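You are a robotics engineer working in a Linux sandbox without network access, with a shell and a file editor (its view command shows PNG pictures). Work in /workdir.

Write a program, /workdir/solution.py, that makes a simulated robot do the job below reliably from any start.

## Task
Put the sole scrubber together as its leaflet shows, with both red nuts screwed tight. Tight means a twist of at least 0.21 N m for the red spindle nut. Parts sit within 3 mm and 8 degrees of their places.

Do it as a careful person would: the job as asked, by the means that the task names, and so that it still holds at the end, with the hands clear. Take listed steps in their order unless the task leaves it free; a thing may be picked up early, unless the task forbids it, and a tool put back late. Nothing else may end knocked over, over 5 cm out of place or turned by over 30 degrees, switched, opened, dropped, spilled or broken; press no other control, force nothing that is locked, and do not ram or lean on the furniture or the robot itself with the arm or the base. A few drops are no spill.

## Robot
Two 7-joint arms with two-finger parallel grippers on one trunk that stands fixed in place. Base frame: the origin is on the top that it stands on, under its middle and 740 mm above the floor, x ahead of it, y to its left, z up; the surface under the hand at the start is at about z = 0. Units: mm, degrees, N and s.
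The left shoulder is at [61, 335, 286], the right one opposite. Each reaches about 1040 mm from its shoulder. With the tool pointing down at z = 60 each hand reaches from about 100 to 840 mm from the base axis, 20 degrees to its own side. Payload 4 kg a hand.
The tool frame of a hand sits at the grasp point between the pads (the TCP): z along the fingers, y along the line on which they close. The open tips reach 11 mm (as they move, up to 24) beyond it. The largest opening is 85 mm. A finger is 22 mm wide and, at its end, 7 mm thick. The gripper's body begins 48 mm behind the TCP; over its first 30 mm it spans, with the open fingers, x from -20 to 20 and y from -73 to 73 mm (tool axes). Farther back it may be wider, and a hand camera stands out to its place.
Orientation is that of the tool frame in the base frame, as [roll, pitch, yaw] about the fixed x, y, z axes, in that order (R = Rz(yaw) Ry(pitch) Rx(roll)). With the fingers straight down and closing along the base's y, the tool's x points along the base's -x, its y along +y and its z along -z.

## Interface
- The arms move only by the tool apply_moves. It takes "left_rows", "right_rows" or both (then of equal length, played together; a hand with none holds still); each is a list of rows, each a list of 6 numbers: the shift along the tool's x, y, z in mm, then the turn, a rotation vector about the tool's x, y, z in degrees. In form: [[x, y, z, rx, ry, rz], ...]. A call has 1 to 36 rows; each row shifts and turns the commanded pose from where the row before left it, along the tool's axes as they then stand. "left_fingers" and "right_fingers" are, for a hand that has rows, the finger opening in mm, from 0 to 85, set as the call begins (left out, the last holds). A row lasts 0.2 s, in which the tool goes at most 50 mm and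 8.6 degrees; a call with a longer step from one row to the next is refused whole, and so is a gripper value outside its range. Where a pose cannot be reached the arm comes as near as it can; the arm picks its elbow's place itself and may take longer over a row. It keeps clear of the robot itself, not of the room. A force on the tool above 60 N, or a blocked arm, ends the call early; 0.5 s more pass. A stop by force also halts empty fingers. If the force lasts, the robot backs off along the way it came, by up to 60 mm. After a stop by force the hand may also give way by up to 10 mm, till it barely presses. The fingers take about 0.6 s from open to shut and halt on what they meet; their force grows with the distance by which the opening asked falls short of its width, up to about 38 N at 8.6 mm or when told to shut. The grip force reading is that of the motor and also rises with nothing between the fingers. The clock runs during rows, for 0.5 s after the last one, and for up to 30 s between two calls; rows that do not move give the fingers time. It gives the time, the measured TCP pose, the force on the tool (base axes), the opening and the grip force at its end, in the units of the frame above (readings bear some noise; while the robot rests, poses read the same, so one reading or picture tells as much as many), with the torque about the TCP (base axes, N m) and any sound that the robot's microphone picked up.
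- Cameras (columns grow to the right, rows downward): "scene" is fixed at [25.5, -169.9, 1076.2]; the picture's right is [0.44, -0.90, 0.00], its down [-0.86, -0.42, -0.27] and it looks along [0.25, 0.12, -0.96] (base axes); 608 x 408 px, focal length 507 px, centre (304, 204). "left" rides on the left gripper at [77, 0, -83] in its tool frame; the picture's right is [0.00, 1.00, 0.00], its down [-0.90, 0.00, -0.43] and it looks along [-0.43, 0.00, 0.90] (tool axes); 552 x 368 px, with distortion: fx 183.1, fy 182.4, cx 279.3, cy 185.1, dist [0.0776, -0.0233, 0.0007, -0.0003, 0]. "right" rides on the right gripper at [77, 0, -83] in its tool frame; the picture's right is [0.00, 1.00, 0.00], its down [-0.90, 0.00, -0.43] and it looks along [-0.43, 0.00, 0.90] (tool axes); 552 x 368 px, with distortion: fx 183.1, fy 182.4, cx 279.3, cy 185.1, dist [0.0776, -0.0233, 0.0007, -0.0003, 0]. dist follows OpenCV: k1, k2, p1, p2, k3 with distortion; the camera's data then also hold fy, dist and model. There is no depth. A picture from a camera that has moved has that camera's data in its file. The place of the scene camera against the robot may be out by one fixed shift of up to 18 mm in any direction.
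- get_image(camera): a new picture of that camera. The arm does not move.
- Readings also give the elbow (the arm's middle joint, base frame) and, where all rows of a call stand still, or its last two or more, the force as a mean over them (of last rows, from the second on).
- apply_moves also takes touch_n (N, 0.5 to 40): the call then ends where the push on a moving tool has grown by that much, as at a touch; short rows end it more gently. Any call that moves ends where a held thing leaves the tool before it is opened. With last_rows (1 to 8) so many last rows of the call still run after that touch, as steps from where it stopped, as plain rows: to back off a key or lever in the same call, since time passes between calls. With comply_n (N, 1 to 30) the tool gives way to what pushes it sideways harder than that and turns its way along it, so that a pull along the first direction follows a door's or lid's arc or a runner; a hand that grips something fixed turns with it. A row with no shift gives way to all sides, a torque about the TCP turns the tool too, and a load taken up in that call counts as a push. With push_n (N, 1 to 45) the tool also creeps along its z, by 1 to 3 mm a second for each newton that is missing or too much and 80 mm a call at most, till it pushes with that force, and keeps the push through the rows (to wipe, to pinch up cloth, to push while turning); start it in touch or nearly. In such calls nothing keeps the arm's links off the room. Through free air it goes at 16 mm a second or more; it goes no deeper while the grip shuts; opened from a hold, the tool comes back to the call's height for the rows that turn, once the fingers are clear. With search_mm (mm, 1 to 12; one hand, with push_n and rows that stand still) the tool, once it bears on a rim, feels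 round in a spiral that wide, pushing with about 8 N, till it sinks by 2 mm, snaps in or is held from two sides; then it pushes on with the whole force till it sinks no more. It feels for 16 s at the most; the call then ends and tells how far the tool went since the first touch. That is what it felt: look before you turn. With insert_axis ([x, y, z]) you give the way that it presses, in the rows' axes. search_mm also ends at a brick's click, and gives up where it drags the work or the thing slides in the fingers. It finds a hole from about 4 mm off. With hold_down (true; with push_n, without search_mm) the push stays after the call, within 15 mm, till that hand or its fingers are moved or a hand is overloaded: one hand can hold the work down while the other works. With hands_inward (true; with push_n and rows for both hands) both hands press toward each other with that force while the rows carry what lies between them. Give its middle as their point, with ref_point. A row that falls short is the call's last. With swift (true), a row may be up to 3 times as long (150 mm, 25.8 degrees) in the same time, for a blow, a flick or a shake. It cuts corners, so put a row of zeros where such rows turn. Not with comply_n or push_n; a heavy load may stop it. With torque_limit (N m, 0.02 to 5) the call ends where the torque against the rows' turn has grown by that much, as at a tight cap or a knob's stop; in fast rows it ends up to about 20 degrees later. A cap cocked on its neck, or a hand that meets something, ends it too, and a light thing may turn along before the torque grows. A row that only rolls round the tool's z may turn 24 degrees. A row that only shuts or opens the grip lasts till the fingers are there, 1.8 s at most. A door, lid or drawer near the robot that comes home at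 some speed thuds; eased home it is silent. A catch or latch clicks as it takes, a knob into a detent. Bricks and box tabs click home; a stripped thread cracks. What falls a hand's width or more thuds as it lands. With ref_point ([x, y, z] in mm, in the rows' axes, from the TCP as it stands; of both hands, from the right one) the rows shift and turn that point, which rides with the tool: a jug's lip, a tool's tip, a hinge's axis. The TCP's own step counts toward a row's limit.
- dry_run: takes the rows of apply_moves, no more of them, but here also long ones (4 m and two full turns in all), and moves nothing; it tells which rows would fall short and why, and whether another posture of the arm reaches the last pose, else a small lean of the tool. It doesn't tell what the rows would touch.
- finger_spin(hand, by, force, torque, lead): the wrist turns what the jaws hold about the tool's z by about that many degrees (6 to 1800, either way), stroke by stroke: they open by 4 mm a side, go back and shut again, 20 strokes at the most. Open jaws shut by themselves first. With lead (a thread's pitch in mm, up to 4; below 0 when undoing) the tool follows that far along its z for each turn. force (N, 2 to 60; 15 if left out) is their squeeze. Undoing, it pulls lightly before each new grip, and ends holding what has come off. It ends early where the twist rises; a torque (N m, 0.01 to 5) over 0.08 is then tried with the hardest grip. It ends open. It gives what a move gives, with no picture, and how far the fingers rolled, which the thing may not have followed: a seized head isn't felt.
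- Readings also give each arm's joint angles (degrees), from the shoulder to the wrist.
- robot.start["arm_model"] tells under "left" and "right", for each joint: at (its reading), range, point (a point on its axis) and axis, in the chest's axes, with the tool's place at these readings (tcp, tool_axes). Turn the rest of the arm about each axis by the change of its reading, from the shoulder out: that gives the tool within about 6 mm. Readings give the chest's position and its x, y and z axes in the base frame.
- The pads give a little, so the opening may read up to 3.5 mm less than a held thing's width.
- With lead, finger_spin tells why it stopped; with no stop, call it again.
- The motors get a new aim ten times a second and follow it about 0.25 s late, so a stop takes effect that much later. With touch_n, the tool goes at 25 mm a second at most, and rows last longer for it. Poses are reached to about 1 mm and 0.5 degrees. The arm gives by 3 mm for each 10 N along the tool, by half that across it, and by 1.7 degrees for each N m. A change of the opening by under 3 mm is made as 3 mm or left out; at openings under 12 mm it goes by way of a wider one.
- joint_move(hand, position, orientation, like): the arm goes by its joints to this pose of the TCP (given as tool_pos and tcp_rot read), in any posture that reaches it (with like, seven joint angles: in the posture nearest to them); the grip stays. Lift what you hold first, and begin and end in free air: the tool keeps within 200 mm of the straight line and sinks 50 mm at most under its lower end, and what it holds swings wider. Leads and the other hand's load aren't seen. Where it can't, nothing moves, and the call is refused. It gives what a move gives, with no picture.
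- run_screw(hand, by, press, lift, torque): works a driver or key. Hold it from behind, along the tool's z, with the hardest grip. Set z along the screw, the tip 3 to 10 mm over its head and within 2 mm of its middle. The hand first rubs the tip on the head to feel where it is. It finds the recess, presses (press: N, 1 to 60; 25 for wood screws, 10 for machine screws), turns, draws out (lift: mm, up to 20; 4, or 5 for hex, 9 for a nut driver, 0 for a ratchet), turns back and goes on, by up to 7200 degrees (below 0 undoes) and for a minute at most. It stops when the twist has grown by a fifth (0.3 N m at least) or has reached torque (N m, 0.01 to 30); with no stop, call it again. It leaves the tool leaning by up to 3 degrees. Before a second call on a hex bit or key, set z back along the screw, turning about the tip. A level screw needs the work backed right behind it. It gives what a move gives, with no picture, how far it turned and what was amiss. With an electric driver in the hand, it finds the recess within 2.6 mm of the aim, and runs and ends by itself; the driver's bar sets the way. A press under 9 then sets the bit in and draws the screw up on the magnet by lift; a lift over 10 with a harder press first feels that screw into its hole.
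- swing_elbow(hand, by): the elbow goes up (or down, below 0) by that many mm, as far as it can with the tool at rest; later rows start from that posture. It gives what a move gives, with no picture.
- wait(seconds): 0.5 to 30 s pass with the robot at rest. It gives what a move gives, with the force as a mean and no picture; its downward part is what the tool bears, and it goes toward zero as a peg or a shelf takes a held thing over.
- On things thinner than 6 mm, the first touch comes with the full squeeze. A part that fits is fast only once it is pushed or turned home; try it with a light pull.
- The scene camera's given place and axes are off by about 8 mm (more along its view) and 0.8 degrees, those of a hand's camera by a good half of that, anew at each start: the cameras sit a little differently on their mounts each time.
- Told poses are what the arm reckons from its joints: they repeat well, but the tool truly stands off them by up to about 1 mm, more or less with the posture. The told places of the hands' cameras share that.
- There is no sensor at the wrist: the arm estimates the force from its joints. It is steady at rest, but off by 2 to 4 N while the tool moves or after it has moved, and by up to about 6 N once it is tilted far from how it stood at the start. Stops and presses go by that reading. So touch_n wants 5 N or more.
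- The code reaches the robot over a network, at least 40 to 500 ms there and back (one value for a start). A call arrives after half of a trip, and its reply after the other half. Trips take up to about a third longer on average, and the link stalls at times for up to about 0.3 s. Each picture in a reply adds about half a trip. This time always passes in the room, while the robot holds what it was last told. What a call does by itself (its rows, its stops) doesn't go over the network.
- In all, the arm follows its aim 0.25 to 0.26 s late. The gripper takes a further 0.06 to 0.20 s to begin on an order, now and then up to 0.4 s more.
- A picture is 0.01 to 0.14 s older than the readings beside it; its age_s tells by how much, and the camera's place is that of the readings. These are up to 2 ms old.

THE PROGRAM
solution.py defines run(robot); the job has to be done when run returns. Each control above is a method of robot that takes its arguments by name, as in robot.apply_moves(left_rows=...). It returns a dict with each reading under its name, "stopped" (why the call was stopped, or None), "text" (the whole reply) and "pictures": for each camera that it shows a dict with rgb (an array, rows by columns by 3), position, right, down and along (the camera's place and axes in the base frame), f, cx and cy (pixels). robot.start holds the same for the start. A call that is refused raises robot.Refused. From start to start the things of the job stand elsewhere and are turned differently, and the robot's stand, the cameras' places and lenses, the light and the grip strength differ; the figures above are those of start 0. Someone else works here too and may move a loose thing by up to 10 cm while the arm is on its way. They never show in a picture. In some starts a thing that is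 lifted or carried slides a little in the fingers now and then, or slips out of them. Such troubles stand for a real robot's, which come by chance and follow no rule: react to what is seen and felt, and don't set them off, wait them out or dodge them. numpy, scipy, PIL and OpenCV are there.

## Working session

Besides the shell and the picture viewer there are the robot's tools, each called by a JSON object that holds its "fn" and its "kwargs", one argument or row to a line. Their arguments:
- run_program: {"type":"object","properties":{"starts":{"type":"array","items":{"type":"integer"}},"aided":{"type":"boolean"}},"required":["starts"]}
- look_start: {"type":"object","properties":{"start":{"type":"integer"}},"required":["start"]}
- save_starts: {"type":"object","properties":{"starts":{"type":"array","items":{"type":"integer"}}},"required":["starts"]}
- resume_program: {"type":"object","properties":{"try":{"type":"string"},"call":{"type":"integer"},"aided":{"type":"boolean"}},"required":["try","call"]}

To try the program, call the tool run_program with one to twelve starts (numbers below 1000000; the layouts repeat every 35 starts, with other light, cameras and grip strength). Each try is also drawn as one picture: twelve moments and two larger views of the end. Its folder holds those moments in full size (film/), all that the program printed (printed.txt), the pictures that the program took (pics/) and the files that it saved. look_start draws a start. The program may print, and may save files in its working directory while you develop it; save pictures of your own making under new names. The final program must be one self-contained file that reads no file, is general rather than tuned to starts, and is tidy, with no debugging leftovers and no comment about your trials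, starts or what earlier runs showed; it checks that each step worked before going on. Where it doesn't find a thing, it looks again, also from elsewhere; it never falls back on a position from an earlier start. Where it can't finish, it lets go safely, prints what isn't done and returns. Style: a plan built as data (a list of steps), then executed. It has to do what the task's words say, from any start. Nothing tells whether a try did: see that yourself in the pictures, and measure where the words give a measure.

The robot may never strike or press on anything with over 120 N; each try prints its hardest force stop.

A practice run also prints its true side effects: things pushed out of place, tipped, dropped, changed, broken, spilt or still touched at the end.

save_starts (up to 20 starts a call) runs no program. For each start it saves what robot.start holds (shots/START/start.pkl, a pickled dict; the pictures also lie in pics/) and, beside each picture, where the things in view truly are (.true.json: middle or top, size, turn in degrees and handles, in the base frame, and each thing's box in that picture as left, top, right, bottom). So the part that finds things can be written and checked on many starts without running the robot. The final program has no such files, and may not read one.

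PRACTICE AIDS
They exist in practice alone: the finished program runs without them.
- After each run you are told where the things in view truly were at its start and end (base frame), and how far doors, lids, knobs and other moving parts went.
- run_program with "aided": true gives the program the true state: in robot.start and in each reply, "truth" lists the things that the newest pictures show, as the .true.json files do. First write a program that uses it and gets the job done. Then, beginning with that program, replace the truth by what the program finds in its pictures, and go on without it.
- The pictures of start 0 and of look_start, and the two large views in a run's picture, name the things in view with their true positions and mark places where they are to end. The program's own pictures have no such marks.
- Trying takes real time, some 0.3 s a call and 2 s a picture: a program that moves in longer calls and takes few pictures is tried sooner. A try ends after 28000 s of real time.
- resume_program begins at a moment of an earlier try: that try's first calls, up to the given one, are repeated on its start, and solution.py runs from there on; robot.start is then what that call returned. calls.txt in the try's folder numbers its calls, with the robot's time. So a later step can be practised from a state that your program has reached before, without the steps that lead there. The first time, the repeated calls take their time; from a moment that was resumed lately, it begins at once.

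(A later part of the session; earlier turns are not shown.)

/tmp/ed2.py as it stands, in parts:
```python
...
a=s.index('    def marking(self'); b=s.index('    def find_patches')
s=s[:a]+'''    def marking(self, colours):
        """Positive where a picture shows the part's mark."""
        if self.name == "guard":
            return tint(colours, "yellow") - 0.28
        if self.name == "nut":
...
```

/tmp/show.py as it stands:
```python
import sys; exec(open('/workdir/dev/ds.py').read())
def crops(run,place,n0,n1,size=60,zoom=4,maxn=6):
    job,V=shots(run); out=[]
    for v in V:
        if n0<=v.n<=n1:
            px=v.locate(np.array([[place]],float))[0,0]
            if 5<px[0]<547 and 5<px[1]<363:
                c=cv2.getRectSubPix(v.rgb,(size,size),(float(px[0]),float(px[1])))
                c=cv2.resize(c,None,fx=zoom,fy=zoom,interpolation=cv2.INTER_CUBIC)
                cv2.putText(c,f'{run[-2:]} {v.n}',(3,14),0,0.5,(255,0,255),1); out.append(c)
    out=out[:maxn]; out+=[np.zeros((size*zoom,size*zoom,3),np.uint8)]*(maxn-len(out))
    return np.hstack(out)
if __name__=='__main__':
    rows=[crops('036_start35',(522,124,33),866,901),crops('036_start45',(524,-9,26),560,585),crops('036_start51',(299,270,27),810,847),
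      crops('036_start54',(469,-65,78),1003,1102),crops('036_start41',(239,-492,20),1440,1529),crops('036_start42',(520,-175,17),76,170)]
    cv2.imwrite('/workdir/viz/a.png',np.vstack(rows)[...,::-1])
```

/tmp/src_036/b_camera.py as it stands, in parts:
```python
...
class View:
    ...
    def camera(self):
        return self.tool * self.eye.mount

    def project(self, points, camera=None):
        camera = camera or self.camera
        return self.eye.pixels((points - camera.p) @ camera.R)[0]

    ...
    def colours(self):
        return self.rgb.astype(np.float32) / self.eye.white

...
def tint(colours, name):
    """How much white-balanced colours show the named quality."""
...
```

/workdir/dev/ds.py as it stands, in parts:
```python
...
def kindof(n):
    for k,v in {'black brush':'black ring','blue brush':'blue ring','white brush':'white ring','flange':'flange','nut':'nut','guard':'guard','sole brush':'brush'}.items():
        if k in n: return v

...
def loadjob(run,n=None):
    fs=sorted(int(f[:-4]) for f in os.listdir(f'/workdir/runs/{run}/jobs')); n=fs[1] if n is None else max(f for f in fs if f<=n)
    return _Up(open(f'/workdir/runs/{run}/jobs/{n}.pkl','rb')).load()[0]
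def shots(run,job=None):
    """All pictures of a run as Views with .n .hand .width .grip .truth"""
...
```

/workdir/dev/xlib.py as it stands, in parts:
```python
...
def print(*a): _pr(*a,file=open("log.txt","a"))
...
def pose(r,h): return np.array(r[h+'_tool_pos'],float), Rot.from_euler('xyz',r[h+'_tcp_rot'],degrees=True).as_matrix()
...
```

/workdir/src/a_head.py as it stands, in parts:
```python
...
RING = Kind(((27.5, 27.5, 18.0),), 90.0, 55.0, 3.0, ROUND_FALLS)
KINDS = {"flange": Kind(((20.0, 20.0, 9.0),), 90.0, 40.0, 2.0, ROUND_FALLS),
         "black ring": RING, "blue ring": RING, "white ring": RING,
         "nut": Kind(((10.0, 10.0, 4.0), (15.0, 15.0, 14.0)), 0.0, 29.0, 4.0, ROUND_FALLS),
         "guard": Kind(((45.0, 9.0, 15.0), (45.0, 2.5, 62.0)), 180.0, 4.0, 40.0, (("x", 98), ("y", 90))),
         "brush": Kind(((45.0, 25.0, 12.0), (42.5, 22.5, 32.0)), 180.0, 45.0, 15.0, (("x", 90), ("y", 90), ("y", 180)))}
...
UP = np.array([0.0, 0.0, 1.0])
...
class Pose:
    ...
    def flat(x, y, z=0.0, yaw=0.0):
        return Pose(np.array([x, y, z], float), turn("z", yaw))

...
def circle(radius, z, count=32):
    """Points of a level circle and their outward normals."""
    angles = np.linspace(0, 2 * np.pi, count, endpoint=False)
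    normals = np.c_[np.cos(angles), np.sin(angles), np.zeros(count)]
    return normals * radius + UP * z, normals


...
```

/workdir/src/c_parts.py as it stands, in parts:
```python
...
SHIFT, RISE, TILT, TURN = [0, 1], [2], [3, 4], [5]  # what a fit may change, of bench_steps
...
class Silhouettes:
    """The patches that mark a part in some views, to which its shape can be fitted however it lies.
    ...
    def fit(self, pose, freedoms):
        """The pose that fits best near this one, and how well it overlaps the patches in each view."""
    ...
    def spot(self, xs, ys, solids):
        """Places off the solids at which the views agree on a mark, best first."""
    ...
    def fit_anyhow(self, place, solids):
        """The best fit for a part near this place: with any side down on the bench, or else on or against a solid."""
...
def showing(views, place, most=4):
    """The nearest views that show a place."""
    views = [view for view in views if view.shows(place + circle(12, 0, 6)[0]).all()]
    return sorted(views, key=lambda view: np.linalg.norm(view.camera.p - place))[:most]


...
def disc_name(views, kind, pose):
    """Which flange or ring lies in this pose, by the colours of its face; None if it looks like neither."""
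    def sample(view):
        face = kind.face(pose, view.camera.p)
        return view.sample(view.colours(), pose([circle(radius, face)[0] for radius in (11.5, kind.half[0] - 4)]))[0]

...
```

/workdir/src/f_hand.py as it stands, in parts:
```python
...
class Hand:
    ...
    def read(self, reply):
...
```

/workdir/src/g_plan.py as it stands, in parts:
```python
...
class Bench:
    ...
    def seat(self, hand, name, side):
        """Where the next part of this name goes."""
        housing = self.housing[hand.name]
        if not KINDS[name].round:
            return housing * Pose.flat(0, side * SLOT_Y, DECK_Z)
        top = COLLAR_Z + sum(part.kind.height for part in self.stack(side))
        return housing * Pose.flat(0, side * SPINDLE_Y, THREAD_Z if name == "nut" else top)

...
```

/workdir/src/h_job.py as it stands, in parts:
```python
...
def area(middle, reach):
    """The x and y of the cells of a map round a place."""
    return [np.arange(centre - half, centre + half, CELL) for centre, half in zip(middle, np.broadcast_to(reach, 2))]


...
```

```bash
cd /workdir && python dev/calls.py 037_start54 884 890 guard; python dev/calls.py 037_start54 925 930 guard; python dev/calls.py 037_start54 1012 1018 guard;  python dev/calls.py 037_start36 975 981 guard; tail -5 runs/037_start54/log.txt | cut -c1-200
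```

```text
884 t=2338.0 apply r 10 {'touch_n': 8} p [ 270.9 -302.8   27.4] r [172.  20.  52.] w 78.0 g 0.0 F [-2.6  1.1  0.7]   [([272.0, -304.0, 7.0], 146.0, 99)]
885 t=2339.7 apply r 1 {'right_fingers': 0.0} p [ 270.9 -302.7   27.7] r [172.  20.  52.] w 62.0 g 40.8 F [-2.7  1.2  0.9]   [([273.0, -305.0, 7.0], 146.0, 98)]
886 t=2340.7 apply r 1 {'touch_n': 20} p [ 272.2 -298.8   38.3] r [172.  20.  52.] w 62.0 g 40.7 F [-1.9  1.8 -1.1]   [([274.0, -301.0, 18.0], 146.0, 98)]
887 t=2342.3 apply r 1 {'touch_n': 20} p [ 271.5 -298.7   63.4] r [172.  20.  52.] w 62.0 g 40.7 F [-2.1  0.3 -0.2]   [([273.0, -301.0, 43.0], 146.0, 98)]
888 t=2347.4 apply r 4 {'touch_n': 20} p [ 270.7 -298.3  176.5] r [172.  20.  52.] w 62.0 g 40.5 F [-2.7  0.8 -0.1]   [([273.0, -301.0, 156.0], 144.0, 99)]
889 t=2350.0 joint r   p [ 274.5 -266.7  175. ] r [172.  15.  60.] w 0.0 g 25.3 F [-2.   0.4  0.4] q [ 33.   8.  -2. 130.  17.  54.  14.] goal [ 50.  63.  -0.  61. -49. 108. 138.] stopped (right hand): the held thing left the tool; the commanded pose [([277.0, -270.0, 7.0], 156.0, 99)]
890 t=2351.4 apply r 1 {'right_fingers': 73.0} p [ 274.2 -266.7  174.8] r [172.  15.  60.] w 73.6 g 0.0 F [-2.9  0.6  0.3]   [([277.0, -270.0, 7.0], 156.0, 99)]
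925 t=2462.2 apply r 3 {'touch_n': 12, 'right_fingers': 78.0} p [ 281.1 -241.9   95.6] r [171.  30.  62.] w 78.4 g 0.1 F [-3.2  0.7 -0.3]   [([277.0, -270.0, 7.0], 156.0, 99)]
926 t=2463.8 apply r 1 {'touch_n': 12, 'right_fingers': 78.0} p [ 281.5 -241.2   70.9] r [171.  30.  62.] w 78.4 g 0.1 F [-2.3  0.7  0. ]   [([277.0, -270.0, 7.0], 156.0, 99)]
927 t=2466.6 apply r 11 {'touch_n': 8} p [ 276.8 -266.4   28.2] r [171.  30.  62.] w 78.4 g 0.1 F [-1.8  1.2  0.3]   [([277.0, -270.0, 7.0], 156.0, 99)]
928 t=2468.6 apply r 1 {'right_fingers': 0.0} p [ 276.3 -265.5   37.9] r [172.  30.  62.] w 16.0 g 40.6 F [-0.8  1.2  3.2]  stopped in row 1 (right hand): the force on the tool passed its limit  [([256.0, -264.0, 7.0], 156.0, 99)]
929 t=2469.8 apply r 1 {'right_fingers': 78.0} p [ 275.8 -266.4   38. ] r [172.  30.  62.] w 78.0 g 0.1 F [-2.5  0.9 -0.6]   [([256.0, -265.0, 7.0], 156.0, 99)]
930 t=2472.0 apply r 2 {'touch_n': 20} p [ 281.3 -242.3   71.3] r [171.  30.  61.] w 78.0 g 0.1 F [-2.7  1.1 -0.1]   [([256.0, -265.0, 7.0], 156.0, 99)]
1012 t=2712.0 apply r 10 {'touch_n': 8} p [ 198.8 -277.1   28.1] r [171.  30.  62.] w 78.0 g 0.2 F [-1.6  0.8 -0.2]   [([199.0, -280.0, 7.0], 157.0, 99)]
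1013 t=2713.7 apply r 1 {'right_fingers': 0.0} p [ 199.  -277.1   28.4] r [171.  30.  62.] w 61.6 g 40.7 F [-1.3  0.9 -0.2]   [([201.0, -281.0, 7.0], 157.0, 99)]
1014 t=2714.8 apply r 1 {'touch_n': 20} p [ 200.5 -271.    38.3] r [171.  30.  62.] w 61.6 g 40.6 F [-2.1  0.9 -0.9]   [([202.0, -275.0, 17.0], 157.0, 99)]
1015 t=2716.8 apply r 2 {'touch_n': 20} p [ 225.4 -271.    63.4] r [171.  30.  62.] w 61.6 g 39.9 F [-2.7  0.2 -1.7]   [([227.0, -275.0, 41.0], 157.0, 99)]
1016 t=2721.9 apply r 4 {'touch_n': 20} p [ 225.2 -271.   176.2] r [171.  30.  62.] w 61.6 g 40.4 F [-2.9  0.2 -1.1]   [([227.0, -275.0, 155.0], 157.0, 99)]
1017 joint_move right REFUSED [181.1 153.2 197.8] [ 51.1  56.8  -0.   64.6 -43.5 101.7 137.2]
1018 joint_move right REFUSED [181.1 153.2 197.8] [ 51.1  56.8  -0.   64.6 -43.5 101.7 137.2]
975 t=2930.8 apply r 10 {'touch_n': 8} p [261.7 -30.   26.9] r [172.  20.  94.] w 78.0 g 0.1 F [-0.1  0.   0.6]   [([263.0, -30.0, 7.0], 7.0, 99)]
976 t=2932.7 apply r 1 {'right_fingers': 0.0} p [261.6 -29.8  27.3] r [172.  20.  94.] w 62.1 g 44.7 F [-0.1 -0.6  0.5]   [([264.0, -30.0, 7.0], 7.0, 98)]
977 t=2934.0 apply r 1 {'touch_n': 20} p [259.9 -26.   38.8] r [172.  20.  94.] w 62.1 g 44.2 F [ 0.5 -1.1  0.4]   [([262.0, -27.0, 18.0], 7.0, 98)]
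978 t=2935.8 apply r 1 {'touch_n': 20} p [259.8 -26.2  63.5] r [172.  20.  94.] w 62.1 g 44.9 F [ 0.2  0.6 -0.9]   [([262.0, -27.0, 43.0], 7.0, 98)]
979 t=2941.1 apply r 4 {'touch_n': 20} p [259.4 -26.5 177.1] r [172.  20.  94.] w 62.1 g 44.9 F [-0.6  0.6  0. ]   [([262.0, -27.0, 157.0], 7.0, 98)]
980 joint_move right REFUSED [180.7 153.1 195.5] [ 49.6  62.8  -0.   61.4 -48.8 108.2 138.5]
981 joint_move right REFUSED [180.7 153.1 195.5] [ 49.6  62.8  -0.   61.4 -48.8 108.2 138.5]
!! #1048 t=2721.9 SETBACK in travel: a move was refused: it found no way there; nothing moved
#1048 set_down
#1049 REFUSED joint_move it found no way there; nothing moved
!! #1049 t=2721.9 SETBACK in travel: a move was refused: it found no way there; nothing moved
FAILED park (<<run_path>.Hand object at 0x7f2f671c7d90>,) a move was refused: it found no way there; nothing moved
```

```bash
cd /workdir && for s in 45 47 38; do echo "=== $s"; cut -c1-175 runs/037_start$s/log.txt | grep -v "slant\|look_round\|route\|update changed\|NOT ON SEAT" | awk '{a[NR]=$0} END{for(i=(NR>60?NR-60:1);i<=NR;i++)print a[i]}' | awk '!s[substr($0,index($0,"t=")+9)]++' | head -40; done
```

```text
=== 45
pick left [371. 246.   0.] up [0. 0. 1.] axis None yaw 25 lean 10 spare 16.0 gap 30.2
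  held #840 [371.44 245.98] -163.5 w 54.5 in tool [-4.2   0.   25.76] truth ([372.0, 246.0, 9.0], 16.0, 180)
  in: calls 5 foot 100.8 slid -0.3 seat [426.84  60.04 101.  ] 0 truth ([428.0, 60.0, 110.0], 179.0, 180)
== #853 t=2254.8 mount flange -1
pick left [ 237. -333.    0.] up [0. 0. 1.] axis None yaw 105 lean 0 spare 16.0 gap 41.5
  held #865 [ 235.75 -332.89] -22.2 w 39.6 in tool [-0.99  0.   25.3 ] truth ([237.0, -333.0, 5.0], 158.0, 0)
  in: calls 5 foot 118.7 slid 0.1 seat [426.97 -99.96 119.  ] 0 truth ([428.0, -101.0, 124.0], 180.0, 0)
== #877 t=2298.7 mount flange 1
pick left [ 317. -181.    0.] up [0. 0. 1.] axis None yaw 20 lean 0 spare 16.0 gap 20.4
  held #888 [ 316.71 -180.98] 157.8 w 40.0 in tool [-0.56  0.   24.8 ] truth ([318.0, -181.0, 5.0], -112.0, 0)
#892 DROP flange [358. -92. 186.] [ 3. 18.  0.]
!! #894 t=2331.2 SETBACK in mount: the flange has slipped out of the fingers
#903 search flange [357.53 -91.77 186.05]
#972  found (array([  4.9 , -64.6 ,  16.86]), array([-0.71,  0.  ,  0.71]), array([-0.4 , -0.59, -0.71])) truth ([4.0, -63.0, 20.0], 167.0, 63)
#972 DRAG flange [  4.9  -64.6   16.86] left [-0.75  0.43 -0.5 ] [120.   0.   0.]
#990 search flange [ 64.9  -64.6   16.86]
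#1104  found None truth None
!! #1104 t=3090.3 SETBACK in mount: no flange was found
#1114 search flange None
#1199  found (array([603.59, 463.68, 115.26]), array([-0.88,  0.  ,  0.47]), array([-0.45,  0.15, -0.88])) truth ([428.0, 60.0, 61.0], -90.0, 0)
pick left [607. 462. 113.] up [-0.9  0.   0.5] axis 1 yaw 161 lean 50 spare 16.0 gap -9.1
!! #1209 t=3519.3 SETBACK in take: the fingers did not close well on the flange
#1222 search flange [607.35 462.4  113.14]
FAILED mount ('flange', 1) no flange was found
=== 47
  held #1059 [ 229.2 -141.6] -51.1 w 62.0 in tool [  6.6  -29.93  19.63] truth ([205.0, -160.0, 7.0], 39.0, 98)
#1062 set_down
#1073 search guard [ 396.   -286.93   45.  ]
#1098  found (array([ 396.41, -286.84,   45.  ]), array([-1.,  0.,  0.]), array([-0., -0., -1.])) truth ([396.0, -287.0, 45.0], -30.0, 90)
pick right [ 412. -260.   45.] up [-1.  0.  0.] axis 1 yaw 60 lean 0 spare 16.0 gap 76.4
  held #1107 [ 411.71 -260.13] -120.2 w 4.0 in tool [-42.    0.   16.5] truth ([396.0, -287.0, 45.0], -30.0, 90)
#1119 search guard [ 406.93 -284.     45.  ]
#1140  found (array([ 410.01, -285.85,   45.  ]), array([-1., -0.,  0.]), array([ 0., -0., -1.])) truth ([410.0, -286.0, 45.0], 60.0, 90)
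pick right [ 383. -270.   45.] up [-1. -0.  0.] axis 1 yaw 330 lean 30 spare 16.0 gap 46.2
  held #1148 [ 382.72 -270.44] -29.7 w 4.0 in tool [32.02 -0.   40.1 ] truth ([410.0, -286.0, 45.0], 60.0, 90)
#1161 search guard [ 320. -280.   31.]
#1181  found (array([ 319.55, -280.47,   31.  ]), array([0., 0., 1.]), array([-0.5 ,  0.87,  0.  ])) truth ([320.0, -280.0, 31.0], 30.0, 0)
pick right [ 320. -280.    0.] up [0. 0. 1.] axis 1 yaw 120 lean 0 spare 16.0 gap 74.5
  held #1191 [ 319.15 -280.7 ] 120.0 w 4.0 in tool [-0.07 -0.   65.  ] truth ([319.0, -280.0, 31.0], 30.0, 0)
  in: calls 5 foot 53.9 slid -0.1 seat [428.84 114.25  50.  ] 180 truth ([428.0, 115.0, 81.0], 90.0, 0)
== #1203 t=3270.3 mount nut -1
pick right [ 546. -295.    0.] up [0. 0. 1.] axis None yaw 105 lean 0 spare 16.0 gap 17.0
  held #1214 [ 546.   -296.04] 0.0 w 30.1 in tool [ 0.82  0.   27.4 ] truth ([546.0, -295.0, 7.0], -133.0, 1)
#1218 DROP nut [ 512. -239.  186.] [-6. 26.  0.]
!! #1220 t=3300.0 SETBACK in mount: the nut has slipped out of the fingers
  nut at 135.0 0.00 want 135.0
#1231 search nut [ 511.71 -239.05  186.4 ]
#1327  found None truth None
pick left [391. 164.   0.] up [0. 0. 1.] axis None yaw 85 lean 20 spare 16.0 gap 15.1
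  held #1339 [391.26 163.83] 0.0 w 30.1 in tool [-7.25  0.   28.54] truth ([391.0, 164.0, 7.0], 140.0, 1)
  in: calls 5 foot 135.3 slid -0.3 seat [428.3  -99.76 135.  ] 60 truth ([428.0, -100.0, 142.0], -161.0, 0)
  nut at 135.7 0.97 want 135.0
== #1352 t=3738.9 mount nut 1
#1362 search nut None
!! #1470 t=4140.7 SETBACK in mount: no nut was found
#1507  found (array([ -41.81, -493.25,   15.  ]), array([-1.,  0.,  0.]), array([-0.,  0., -1.])) truth ([-42.0, -491.0, 14.0], -3.0, 101)
!! #1507 t=4263.9 SETBACK in choose_drag: the nut lies where the fingers don't get to it
FAILED mount ('nut', 1) the nut lies where the fingers don't get to it
=== 38
== #388 t=929.0 mount blue ring -1
pick left [472. 205.   0.] up [0. 0. 1.] axis None yaw 155 lean 0 spare 16.0 gap 14.5
  held #403 [471.99 205.35] 3.4 w 54.3 in tool [-0.17  0.   23.8 ] truth ([472.0, 205.0, 9.0], -176.0, 0)
#408 DROP blue ring [437. -42. 198.] [ -6. -41.   0.]
#409 t=974.8 apply_moves STOP None ['heard: thud']
!! #410 t=975.8 SETBACK in mount: the blue ring has slipped out of the fingers
#420 search blue ring [437.15 -42.48 198.19]
#531  found None truth None
pick right [ 420. -365.    0.] up [0. 0. 1.] axis None yaw 175 lean 0 spare 16.0 gap 21.2
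  held #547 [ 418.83 -365.05] 14.3 w 54.7 in tool [ 0.35  0.   23.5 ] truth ([420.0, -365.0, 9.0], 15.0, 0)
  in: calls 5 foot 82.7 slid 0.1 seat [ 427.97 -100.09   83.  ] 90 truth ([428.0, -100.0, 92.0], 90.0, 0)
== #559 t=1522.1 mount blue ring 1
#569 search blue ring None
!! #673 t=1949.5 SETBACK in mount: no blue ring was found
#1033  found None truth None
#1045 search blue ring None
FAILED mount ('blue ring', 1) no blue ring was found
```

```bash
cd /workdir && grep -n -B3 -A1 "mount brush" runs/037_start52/log.txt | cut -c1-200; cut -c1-200 runs/037_start52/log.txt | sed -n 1,25p | grep -v slant; cat > /tmp/a1.py <<'E'
exec(open('/tmp/show.py').read().split("if __name__")[0])
job,V=shots('037_start54'); H=job.bench.housing['right']; seat=H*Pose.flat(0,80,56)
vs=[v for v in V if 158<=v.n<=171]
kind=KINDS['flange']
for v in vs:
    hub,rim=v.sample(v.colours(), seat([circle(r, 9)[0] for r in (11.5, 16)]))[0]
    print(v.n, np.mean(tint(hub,'orange')>0.1), np.percentile(tint(hub,'light'),[10,50,90]), np.percentile(np.abs(tint(rim, "blue")) + np.abs(tint(rim, "green")),[10,50,90]))
print(disc_name(vs,kind,seat))
rows=[crops('037_start54',seat.p+UP*9,158,171,size=70,zoom=4,maxn=4),crops('037_start54',H([0,-80,65]),158,171,size=70,zoom=4,maxn=4),crops('037_start38',(484,-119,77),410,440,size=70,maxn=4),crops('037_start38',(484,-119,77),441,531,size=70,maxn=4)]
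cv2.imwrite('/workdir/viz/a.png',np.vstack(rows)[...,::-1])
E
python /tmp/a1.py
```

```text
11-!! #109 t=237.4 SETBACK in mount: the flange has slipped out of the fingers
12-== #109 t=237.4 mount flange 1
13-#109 look_round [377.93   9.37  56.  ]
14:== #119 t=273.9 mount brush 0
15-pick left [ 223. -132.    0.] up [0. 0. 1.] axis 1 yaw 85 lean 0 spare 16.0 gap 29.2
--
17-#137 DROP brush [ 224. -132.  187.] [15. 20.  0.]
18-#138 t=311.4 apply_moves STOP None ['heard: thud']
19-!! #139 t=312.4 SETBACK in mount: the brush has slipped out of the fingers
20:== #139 t=312.4 mount brush 0
21-#139 look_round [377.82 -70.63  50.  ]
survey {'right': (array([377.82, -70.63,   0.  ]), np.float64(-0.08)), 'left': (array([378.2 , -70.31,   0.  ]), np.float64(-0.07))} missing [] solids 7
== #64 t=128.9 mount flange -1
pick right [190.  82.   0.] up [0. 0. 1.] axis None yaw 250 lean 0 spare 16.0 gap 43.7
  held #80 [190.92  81.73] 40.8 w 39.5 in tool [-0.4  0.  24.8] truth ([191.0, 82.0, 5.0], -139.0, 0)
  in: calls 5 foot 75.4 slid 0.1 seat [ 377.72 -150.63   56.  ] 0 truth ([378.0, -150.0, 61.0], -179.0, 0)
== #92 t=207.5 mount flange 1
pick right [219. 246.   0.] up [0. 0. 1.] axis None yaw 255 lean 0 spare 16.0 gap 33.7
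  held #103 [219.51 244.62] -33.8 w 40.1 in tool [ 0.31  0.   25.5 ] truth ([220.0, 245.0, 5.0], 146.0, 0)
#107 DROP flange [261. 183. 183.] [-21. -42.   0.]
#108 t=236.3 apply_moves STOP None ['heard: thud']
!! #109 t=237.4 SETBACK in mount: the flange has slipped out of the fingers
== #109 t=237.4 mount flange 1
#109 look_round [377.93   9.37  56.  ]
== #119 t=273.9 mount brush 0
pick left [ 223. -132.    0.] up [0. 0. 1.] axis 1 yaw 85 lean 0 spare 16.0 gap 29.2
  held #133 [ 223.87 -132.4 ] 84.8 w 44.8 in tool [-0.07  0.   38.  ] truth ([224.0, -133.0, 16.0], -5.0, 0)
#137 DROP brush [ 224. -132.  187.] [15. 20.  0.]
#138 t=311.4 apply_moves STOP None ['heard: thud']
!! #139 t=312.4 SETBACK in mount: the brush has slipped out of the fingers
== #139 t=312.4 mount brush 0
#139 look_round [377.82 -70.63  50.  ]
!! #148 NOT ON SEAT brush 4
#148 search brush [ 223.94 -132.1   187.25]
#148 look_round [ 223.94 -132.1   187.25]
update changed [('brush', array([ 208., -123.])), ('black ring', array([281., 140.])), ('black ring', array([ 540., -363.])), ('blue ring', array([410., 155.])), ('blue ring', array([ 375., -377.])), 
164 0.0 [0.24 0.29 0.88] [0.08 0.27 0.37]
167 0.0 [0.24 0.36 0.68] [0.06 0.22 0.34]
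169 0.0 [0.22 0.35 0.92] [0.03 0.19 0.32]
171 0.0 [0.19 0.27 0.82] [0.04 0.2  0.37]
flange
```

View /workdir/viz/a.png

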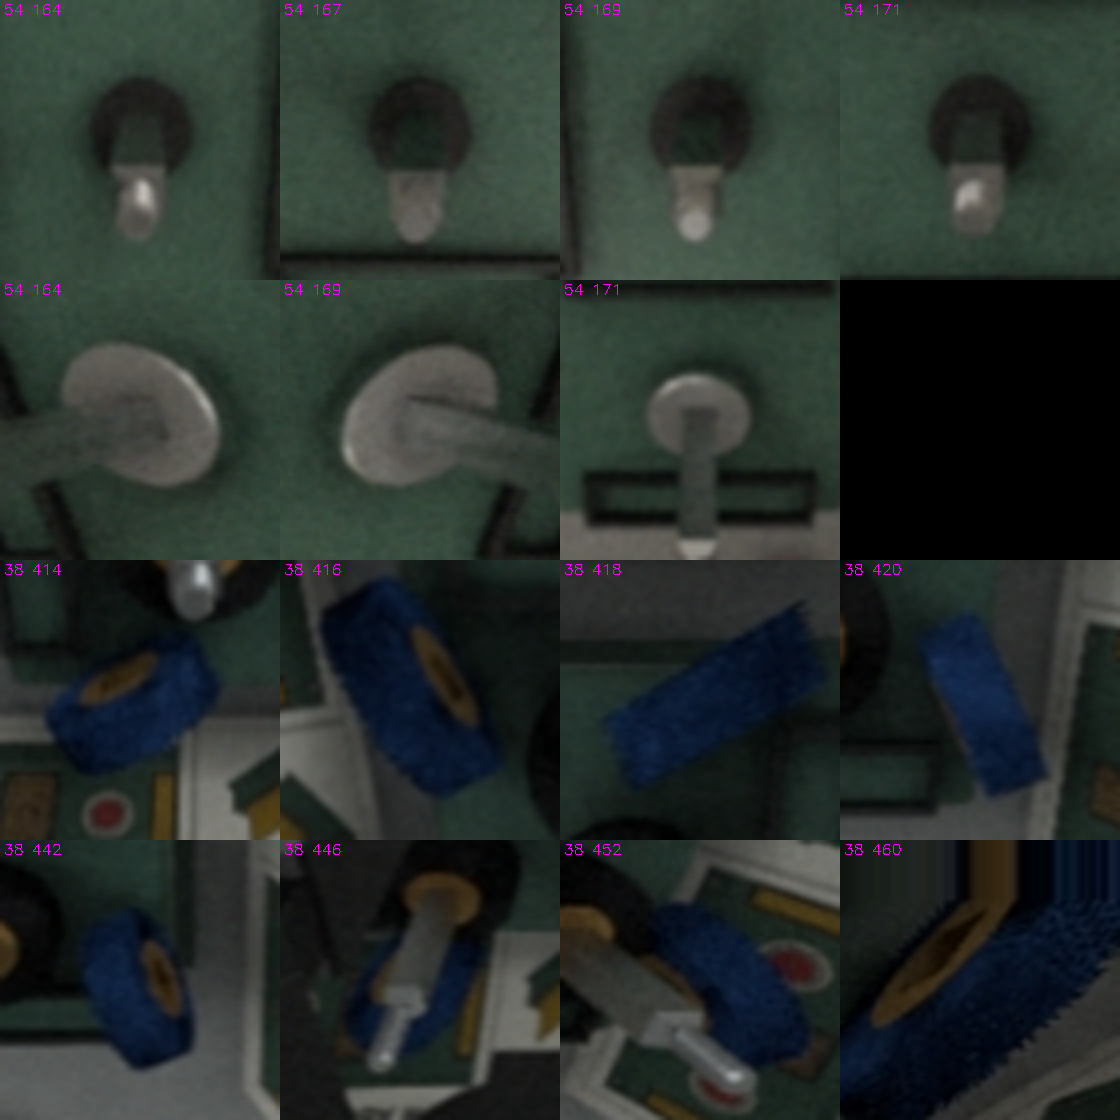

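```bash
cd /workdir && cat > /tmp/a2.py <<'E'
exec(open('/workdir/dev/ds.py').read())
import collections
res=collections.defaultdict(list); kind=KINDS['flange']
for run in [os.path.basename(d) for d in sorted(glob.glob('/workdir/runs/03[57]_start*'))]:
    job,V=shots(run); H=job.bench.housing['right']
    for v in V:
        if v.n<20 or v.grip>5 or not v.truth: continue
        for side in (-1,1):
            ax=H([0,side*80,0])
            on=sorted([(t['centre'][2],kindof(t['name'])) for t in v.truth if np.hypot(*(np.array(t['centre'])-ax)[:2])<30])
            if len(on)>1 or (on and (on[0][1]!='flange' or abs(on[0][0]-61)>1)): continue
            seat=H*Pose.flat(0,side*80,56)
            if np.linalg.norm(v.camera.p-seat.p)>300 or not showing([v],seat([0,0,9])): continue
            c=v.sample(v.colours(),seat([circle(r,9)[0] for r in (11.5,16,18,26)]))[0]
            L=np.median(tint(c,'light'),1); G=np.median(np.abs(tint(c,'blue'))+np.abs(tint(c,'green')),1)
            if G[3]<0.15: continue
            res[bool(on)].append([*L,*G,L[0]/L[3],L[1]/L[3],np.median(tint(c[2],'green')),np.median(tint(c[1],'green'))])
print('L11 L16 L18 L26 G11 G16 G18 G26 L11/L26 L16/L26 g18 g16')
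for k in res: print(k,len(res[k])); print(np.percentile(res[k],[0,1,5,50,95,99,100],axis=0))
E
python /tmp/a2.py
```

```text
L11 L16 L18 L26 G11 G16 G18 G26 L11/L26 L16/L26 g18 g16
False 770
[[0.16 0.22 0.24 0.42 0.02 0.1  0.11 0.23 0.35 0.5  0.08 0.08]
 [0.19 0.32 0.37 0.46 0.03 0.17 0.21 0.26 0.38 0.59 0.13 0.11]
 [0.21 0.34 0.39 0.49 0.03 0.2  0.25 0.28 0.41 0.61 0.15 0.12]
 [0.29 0.41 0.48 0.59 0.1  0.26 0.33 0.38 0.49 0.7  0.2  0.15]
 [0.4  0.51 0.62 0.72 0.23 0.34 0.37 0.42 0.58 0.81 0.22 0.2 ]
 [0.46 0.56 0.71 0.79 0.27 0.35 0.39 0.43 0.61 0.85 0.23 0.21]
 [0.54 0.61 0.8  0.89 0.33 0.38 0.41 0.44 0.93 0.99 0.24 0.22]]
True 447
[[0.5  0.59 0.57 0.31 0.01 0.01 0.02 0.2  1.27 1.5  0.   0.  ]
 [0.6  0.7  0.7  0.34 0.02 0.02 0.03 0.22 1.43 1.61 0.01 0.  ]
 [0.71 0.76 0.76 0.39 0.03 0.03 0.03 0.25 1.49 1.65 0.01 0.01]
 [0.85 0.91 0.91 0.5  0.05 0.05 0.06 0.35 1.74 1.9  0.02 0.01]
 [1.44 1.71 1.67 0.65 0.08 0.07 0.09 0.4  2.4  2.8  0.03 0.02]
 [1.68 1.97 1.91 0.71 0.09 0.08 0.1  0.41 2.71 3.03 0.04 0.03]
 [1.85 2.06 2.12 0.76 0.1  0.09 0.12 0.42 3.72 3.9  0.05 0.03]]
```

```bash
cd /workdir && cat > /tmp/a3.py <<'E'
exec(open('/workdir/dev/ds.py').read())
job=loadjob('037_start38',410); job,V=shots('037_start38',job)
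vs=[v for v in V if 420<v.n<=431]; print([v.n for v in vs])
part=[p for p in job.bench.parts if p.name=='blue ring' and not p.pose][0]
solids=job.bench.solids(job.hands[0],part,spindles=())
S=Silhouettes(vs,'blue ring'); place=np.array([437,-42,0.])
xs,ys=area(place,260)
T=np.array([484,-119,77.])
for v,P in zip(vs,S.patches):
    px=v.project(T[None])[0]; print(v.n,px,[(p.mean(0)[0],cv2.contourArea(p)) for p in P if np.linalg.norm(p.mean(0)[0]-px)<25])
pl=S.spot(xs[::2],ys[::2],solids); print(pl)
for p in pl+[T]:
    ch=showing(vs,p,8); pose,sup=Silhouettes(ch,'blue ring').fit_anyhow(p,solids); print(p,len(ch),pose(RING.middle),pose.R[2],sup,disc_name(ch,RING,pose), Silhouettes(ch,'blue ring').fit(pose,SHIFT)[1])
E
python /tmp/a3.py
```

```text
[424, 426, 428, 430]
424 [216.41 179.98] [(array([210.33, 174.07], dtype=float32), 42.666684468626045)]
426 [226.1   62.67] [(array([233.29,  53.08], dtype=float32), 62.277853224019054)]
428 [349.94  96.28] [(array([353.02,  85.1 ], dtype=float32), 55.94442325166892)]
430 [311.67 200.52] []
[array([433., -22., 102.]), array([429.,  54.,  95.]), array([429., -98.,  95.]), array([ 257., -114.,   32.]), array([433., -34., 151.]), array([549., -38.,  60.])]
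[433. -22. 102.] 4 [497.12 267.19   9.  ] [0. 0. 1.] 0.0 flange [0. 0. 0. 0.]
[429.  54.  95.] 4 [427.6   63.78  82.72] [-0.71  0.    0.71] 0.8803771536292568 black ring [0.92 0.88 0.86 0.88]
[429. -98.  95.] 4 [428.49 -99.99  74.33] [0. 0. 1.] 0.9198281856129542 black ring [0.96 0.91 0.92 0.92]
[ 257. -114.   32.] 3 [ 244.35 -118.77    9.  ] [0. 0. 1.] 0.9748777333116894 white ring [0.97 0.98 0.91]
[433. -34. 151.] 4 [431.18 -67.28 218.61] [-0.71  0.    0.71] 0.20715716910622045 None [0.   0.21 0.   0.66]
[549. -38.  60.] 3 [549.48 -38.78  40.95] [-0.71  0.    0.71] 0.6949843192814007 white ring [0.7  0.73 0.61]
[ 484. -119.   77.] 4 [ 488.91 -125.58   57.66] [-1.  0.  0.] 0.5243292811002757 None [0.52 0.   0.58 0.  ]
```

```bash
cd /workdir && cat dev/mkfall.py; cat dev/fall.py; cat /tmp/f4.py; ls -la /tmp/fall*.pkl; df -h /tmp /workdir | head
```

```text
"""Dataset of searches: views of each look_round, the solids, and the truth of the lost part."""
exec(open('/workdir/dev/ds.py').read())
import re
out=[]
for run in sorted(os.path.basename(d) for pat in sys.argv[2:] for d in glob.glob('/workdir/runs/'+pat)):
    L=open(f'/workdir/runs/{run}/log.txt').read().split('\n'); S=[]; cur=None
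    for l in L:
        if m:=re.match(r'#(\d+) search ([a-z ]+?) (\[.*\]|None)',l): cur=dict(n0=int(m[1]),name=m[2],rounds=[]); S.append(cur)
        elif (m:=re.match(r'#(\d+) look_round \[(.*)\]',l)) and cur: cur['rounds'].append((int(m[1]),np.array(m[2].split(),float)))
        elif (m:=re.match(r'#(\d+)  found',l)) and cur: cur['n1']=int(m[1]); cur=None
    if not S: continue
    _,V=shots(run); seen=set()
    for s in S:
        if 'n1' not in s: continue
        job=loadjob(run,s['n0']); b=job.bench; name=s['name']
        vs=[v for v in V if s['n0']<v.n<=s['n1']]
        T={tuple(t['centre']):t for v in vs for t in v.truth if kindof(t['name'])==name}
        known=[p.pose(p.kind.middle) for p in b.parts if p.pose and p.name==name]
        T=[t for c,t in T.items() if all(np.linalg.norm(k-c)>6 for k in known)]
        key=(name,tuple(T[0]['centre']) if T else None)
        if key in seen: continue
        seen.add(key)
        ends=[r[0] for r in s['rounds']][1:]+[s['n1']]
        rounds=[(p,[(v.hand,v.rgb,v.tool.p,v.tool.R) for v in vs if a<v.n<=e]) for (a,p),e in zip(s['rounds'],ends)]
        out.append(dict(run=run,n=s['n0'],name=name,truth=T,rounds=rounds)); print(run,s['n0'],name,[(t['centre'],t['tilt']) for t in T],len(rounds),flush=True)
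pickle.dump(out,open(sys.argv[1],'wb'))
exec(open('/workdir/dev/ds.py').read())
D=pickle.load(open(os.environ.get('FALL','/tmp/fall.pkl'),'rb'))
def case(d):
    job=loadjob(d['run'],d['n']); eyes={h.name:h.eye for h in job.hands}
    return job,[(p,[View(eyes[h],rgb,Pose(tp,tR)) for h,rgb,tp,tR in vs]) for p,vs in d['rounds']]
def get(run,n): return next(d for d in D if d['run'].endswith(run) and d['n']==n)
exec(open('/workdir/dev/fall.py').read())
from multiprocessing import Pool
def excl(job,name):
    b=job.bench; H=b.housing['right']
    return [part_solid(p.kind,p.pose) for p in b.parts if p.pose and (p.mounted or p.name==name or (p.kind is RING and KINDS[name] is RING))]+[Solid.box(H,HOUSING_HALF,DECK_Z)]+b.others
def one(d):
    if not d['truth']: return ''
    t=d['truth'][0]; c=np.array(t['centre']); name=d['name']; kind=KINDS[name]
    job,R=case(d); t0=time.time(); S=job.bench.solids(job.hands[0],spindles=()); P=None
    for i,(place,V) in enumerate(R):
        P=V and next(spot_lost(V,name,*area(place,260),S),None)
        if P:
            if i+1<len(R) and np.linalg.norm((R[i+1][0]-P.p)[:2])<70: P=next(spot_lost(V+R[i+1][1],name,*area(P.p,80),S),P)
            break
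    head=f"{d['run'][-2:]} {d['n']} {name} {c} {t['tilt']} round {i}/{len(R)} {time.time()-t0:.0f}s"
    if not P: return 'BAD '+head+' none'
    e=min((P(kind.middle)-u['centre'] for u in d['truth']),key=np.linalg.norm); tilt=np.degrees(np.arccos(np.clip(P.R[2,2],-1,1))); tt=min(t['tilt'],180-t['tilt']) if kind.period==90 else t['tilt']
    return ('BAD ' if np.linalg.norm(e)>4 or abs(tilt-tt)>12 else 'ok  ')+head+f' err {e.round(1)} tilt {tilt:.0f} z {P.R[:,2].round(1)}'
if __name__=='__main__':
    cv2.setNumThreads(1)
    with Pool(2) as p:
        n=0
        for l in p.imap(one,[d for d in D if len(sys.argv)<2 or d['name'].split()[-1] in sys.argv[1]]):
            n+=l.startswith('ok')
            if l.startswith('BAD') or 'guard' in l or (l and ' tilt 0 ' not in l) or (l and 'round 0' not in l): print(l,flush=True)
        print(n,'ok')
-rw-r--r-- 1 agent agent 503587098 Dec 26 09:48 /tmp/fall.pkl
Filesystem      Size  Used Avail Use% Mounted on
/dev/vda        252G   13G   69G  16% /
/dev/vda        252G   13G   69G  16% /
```

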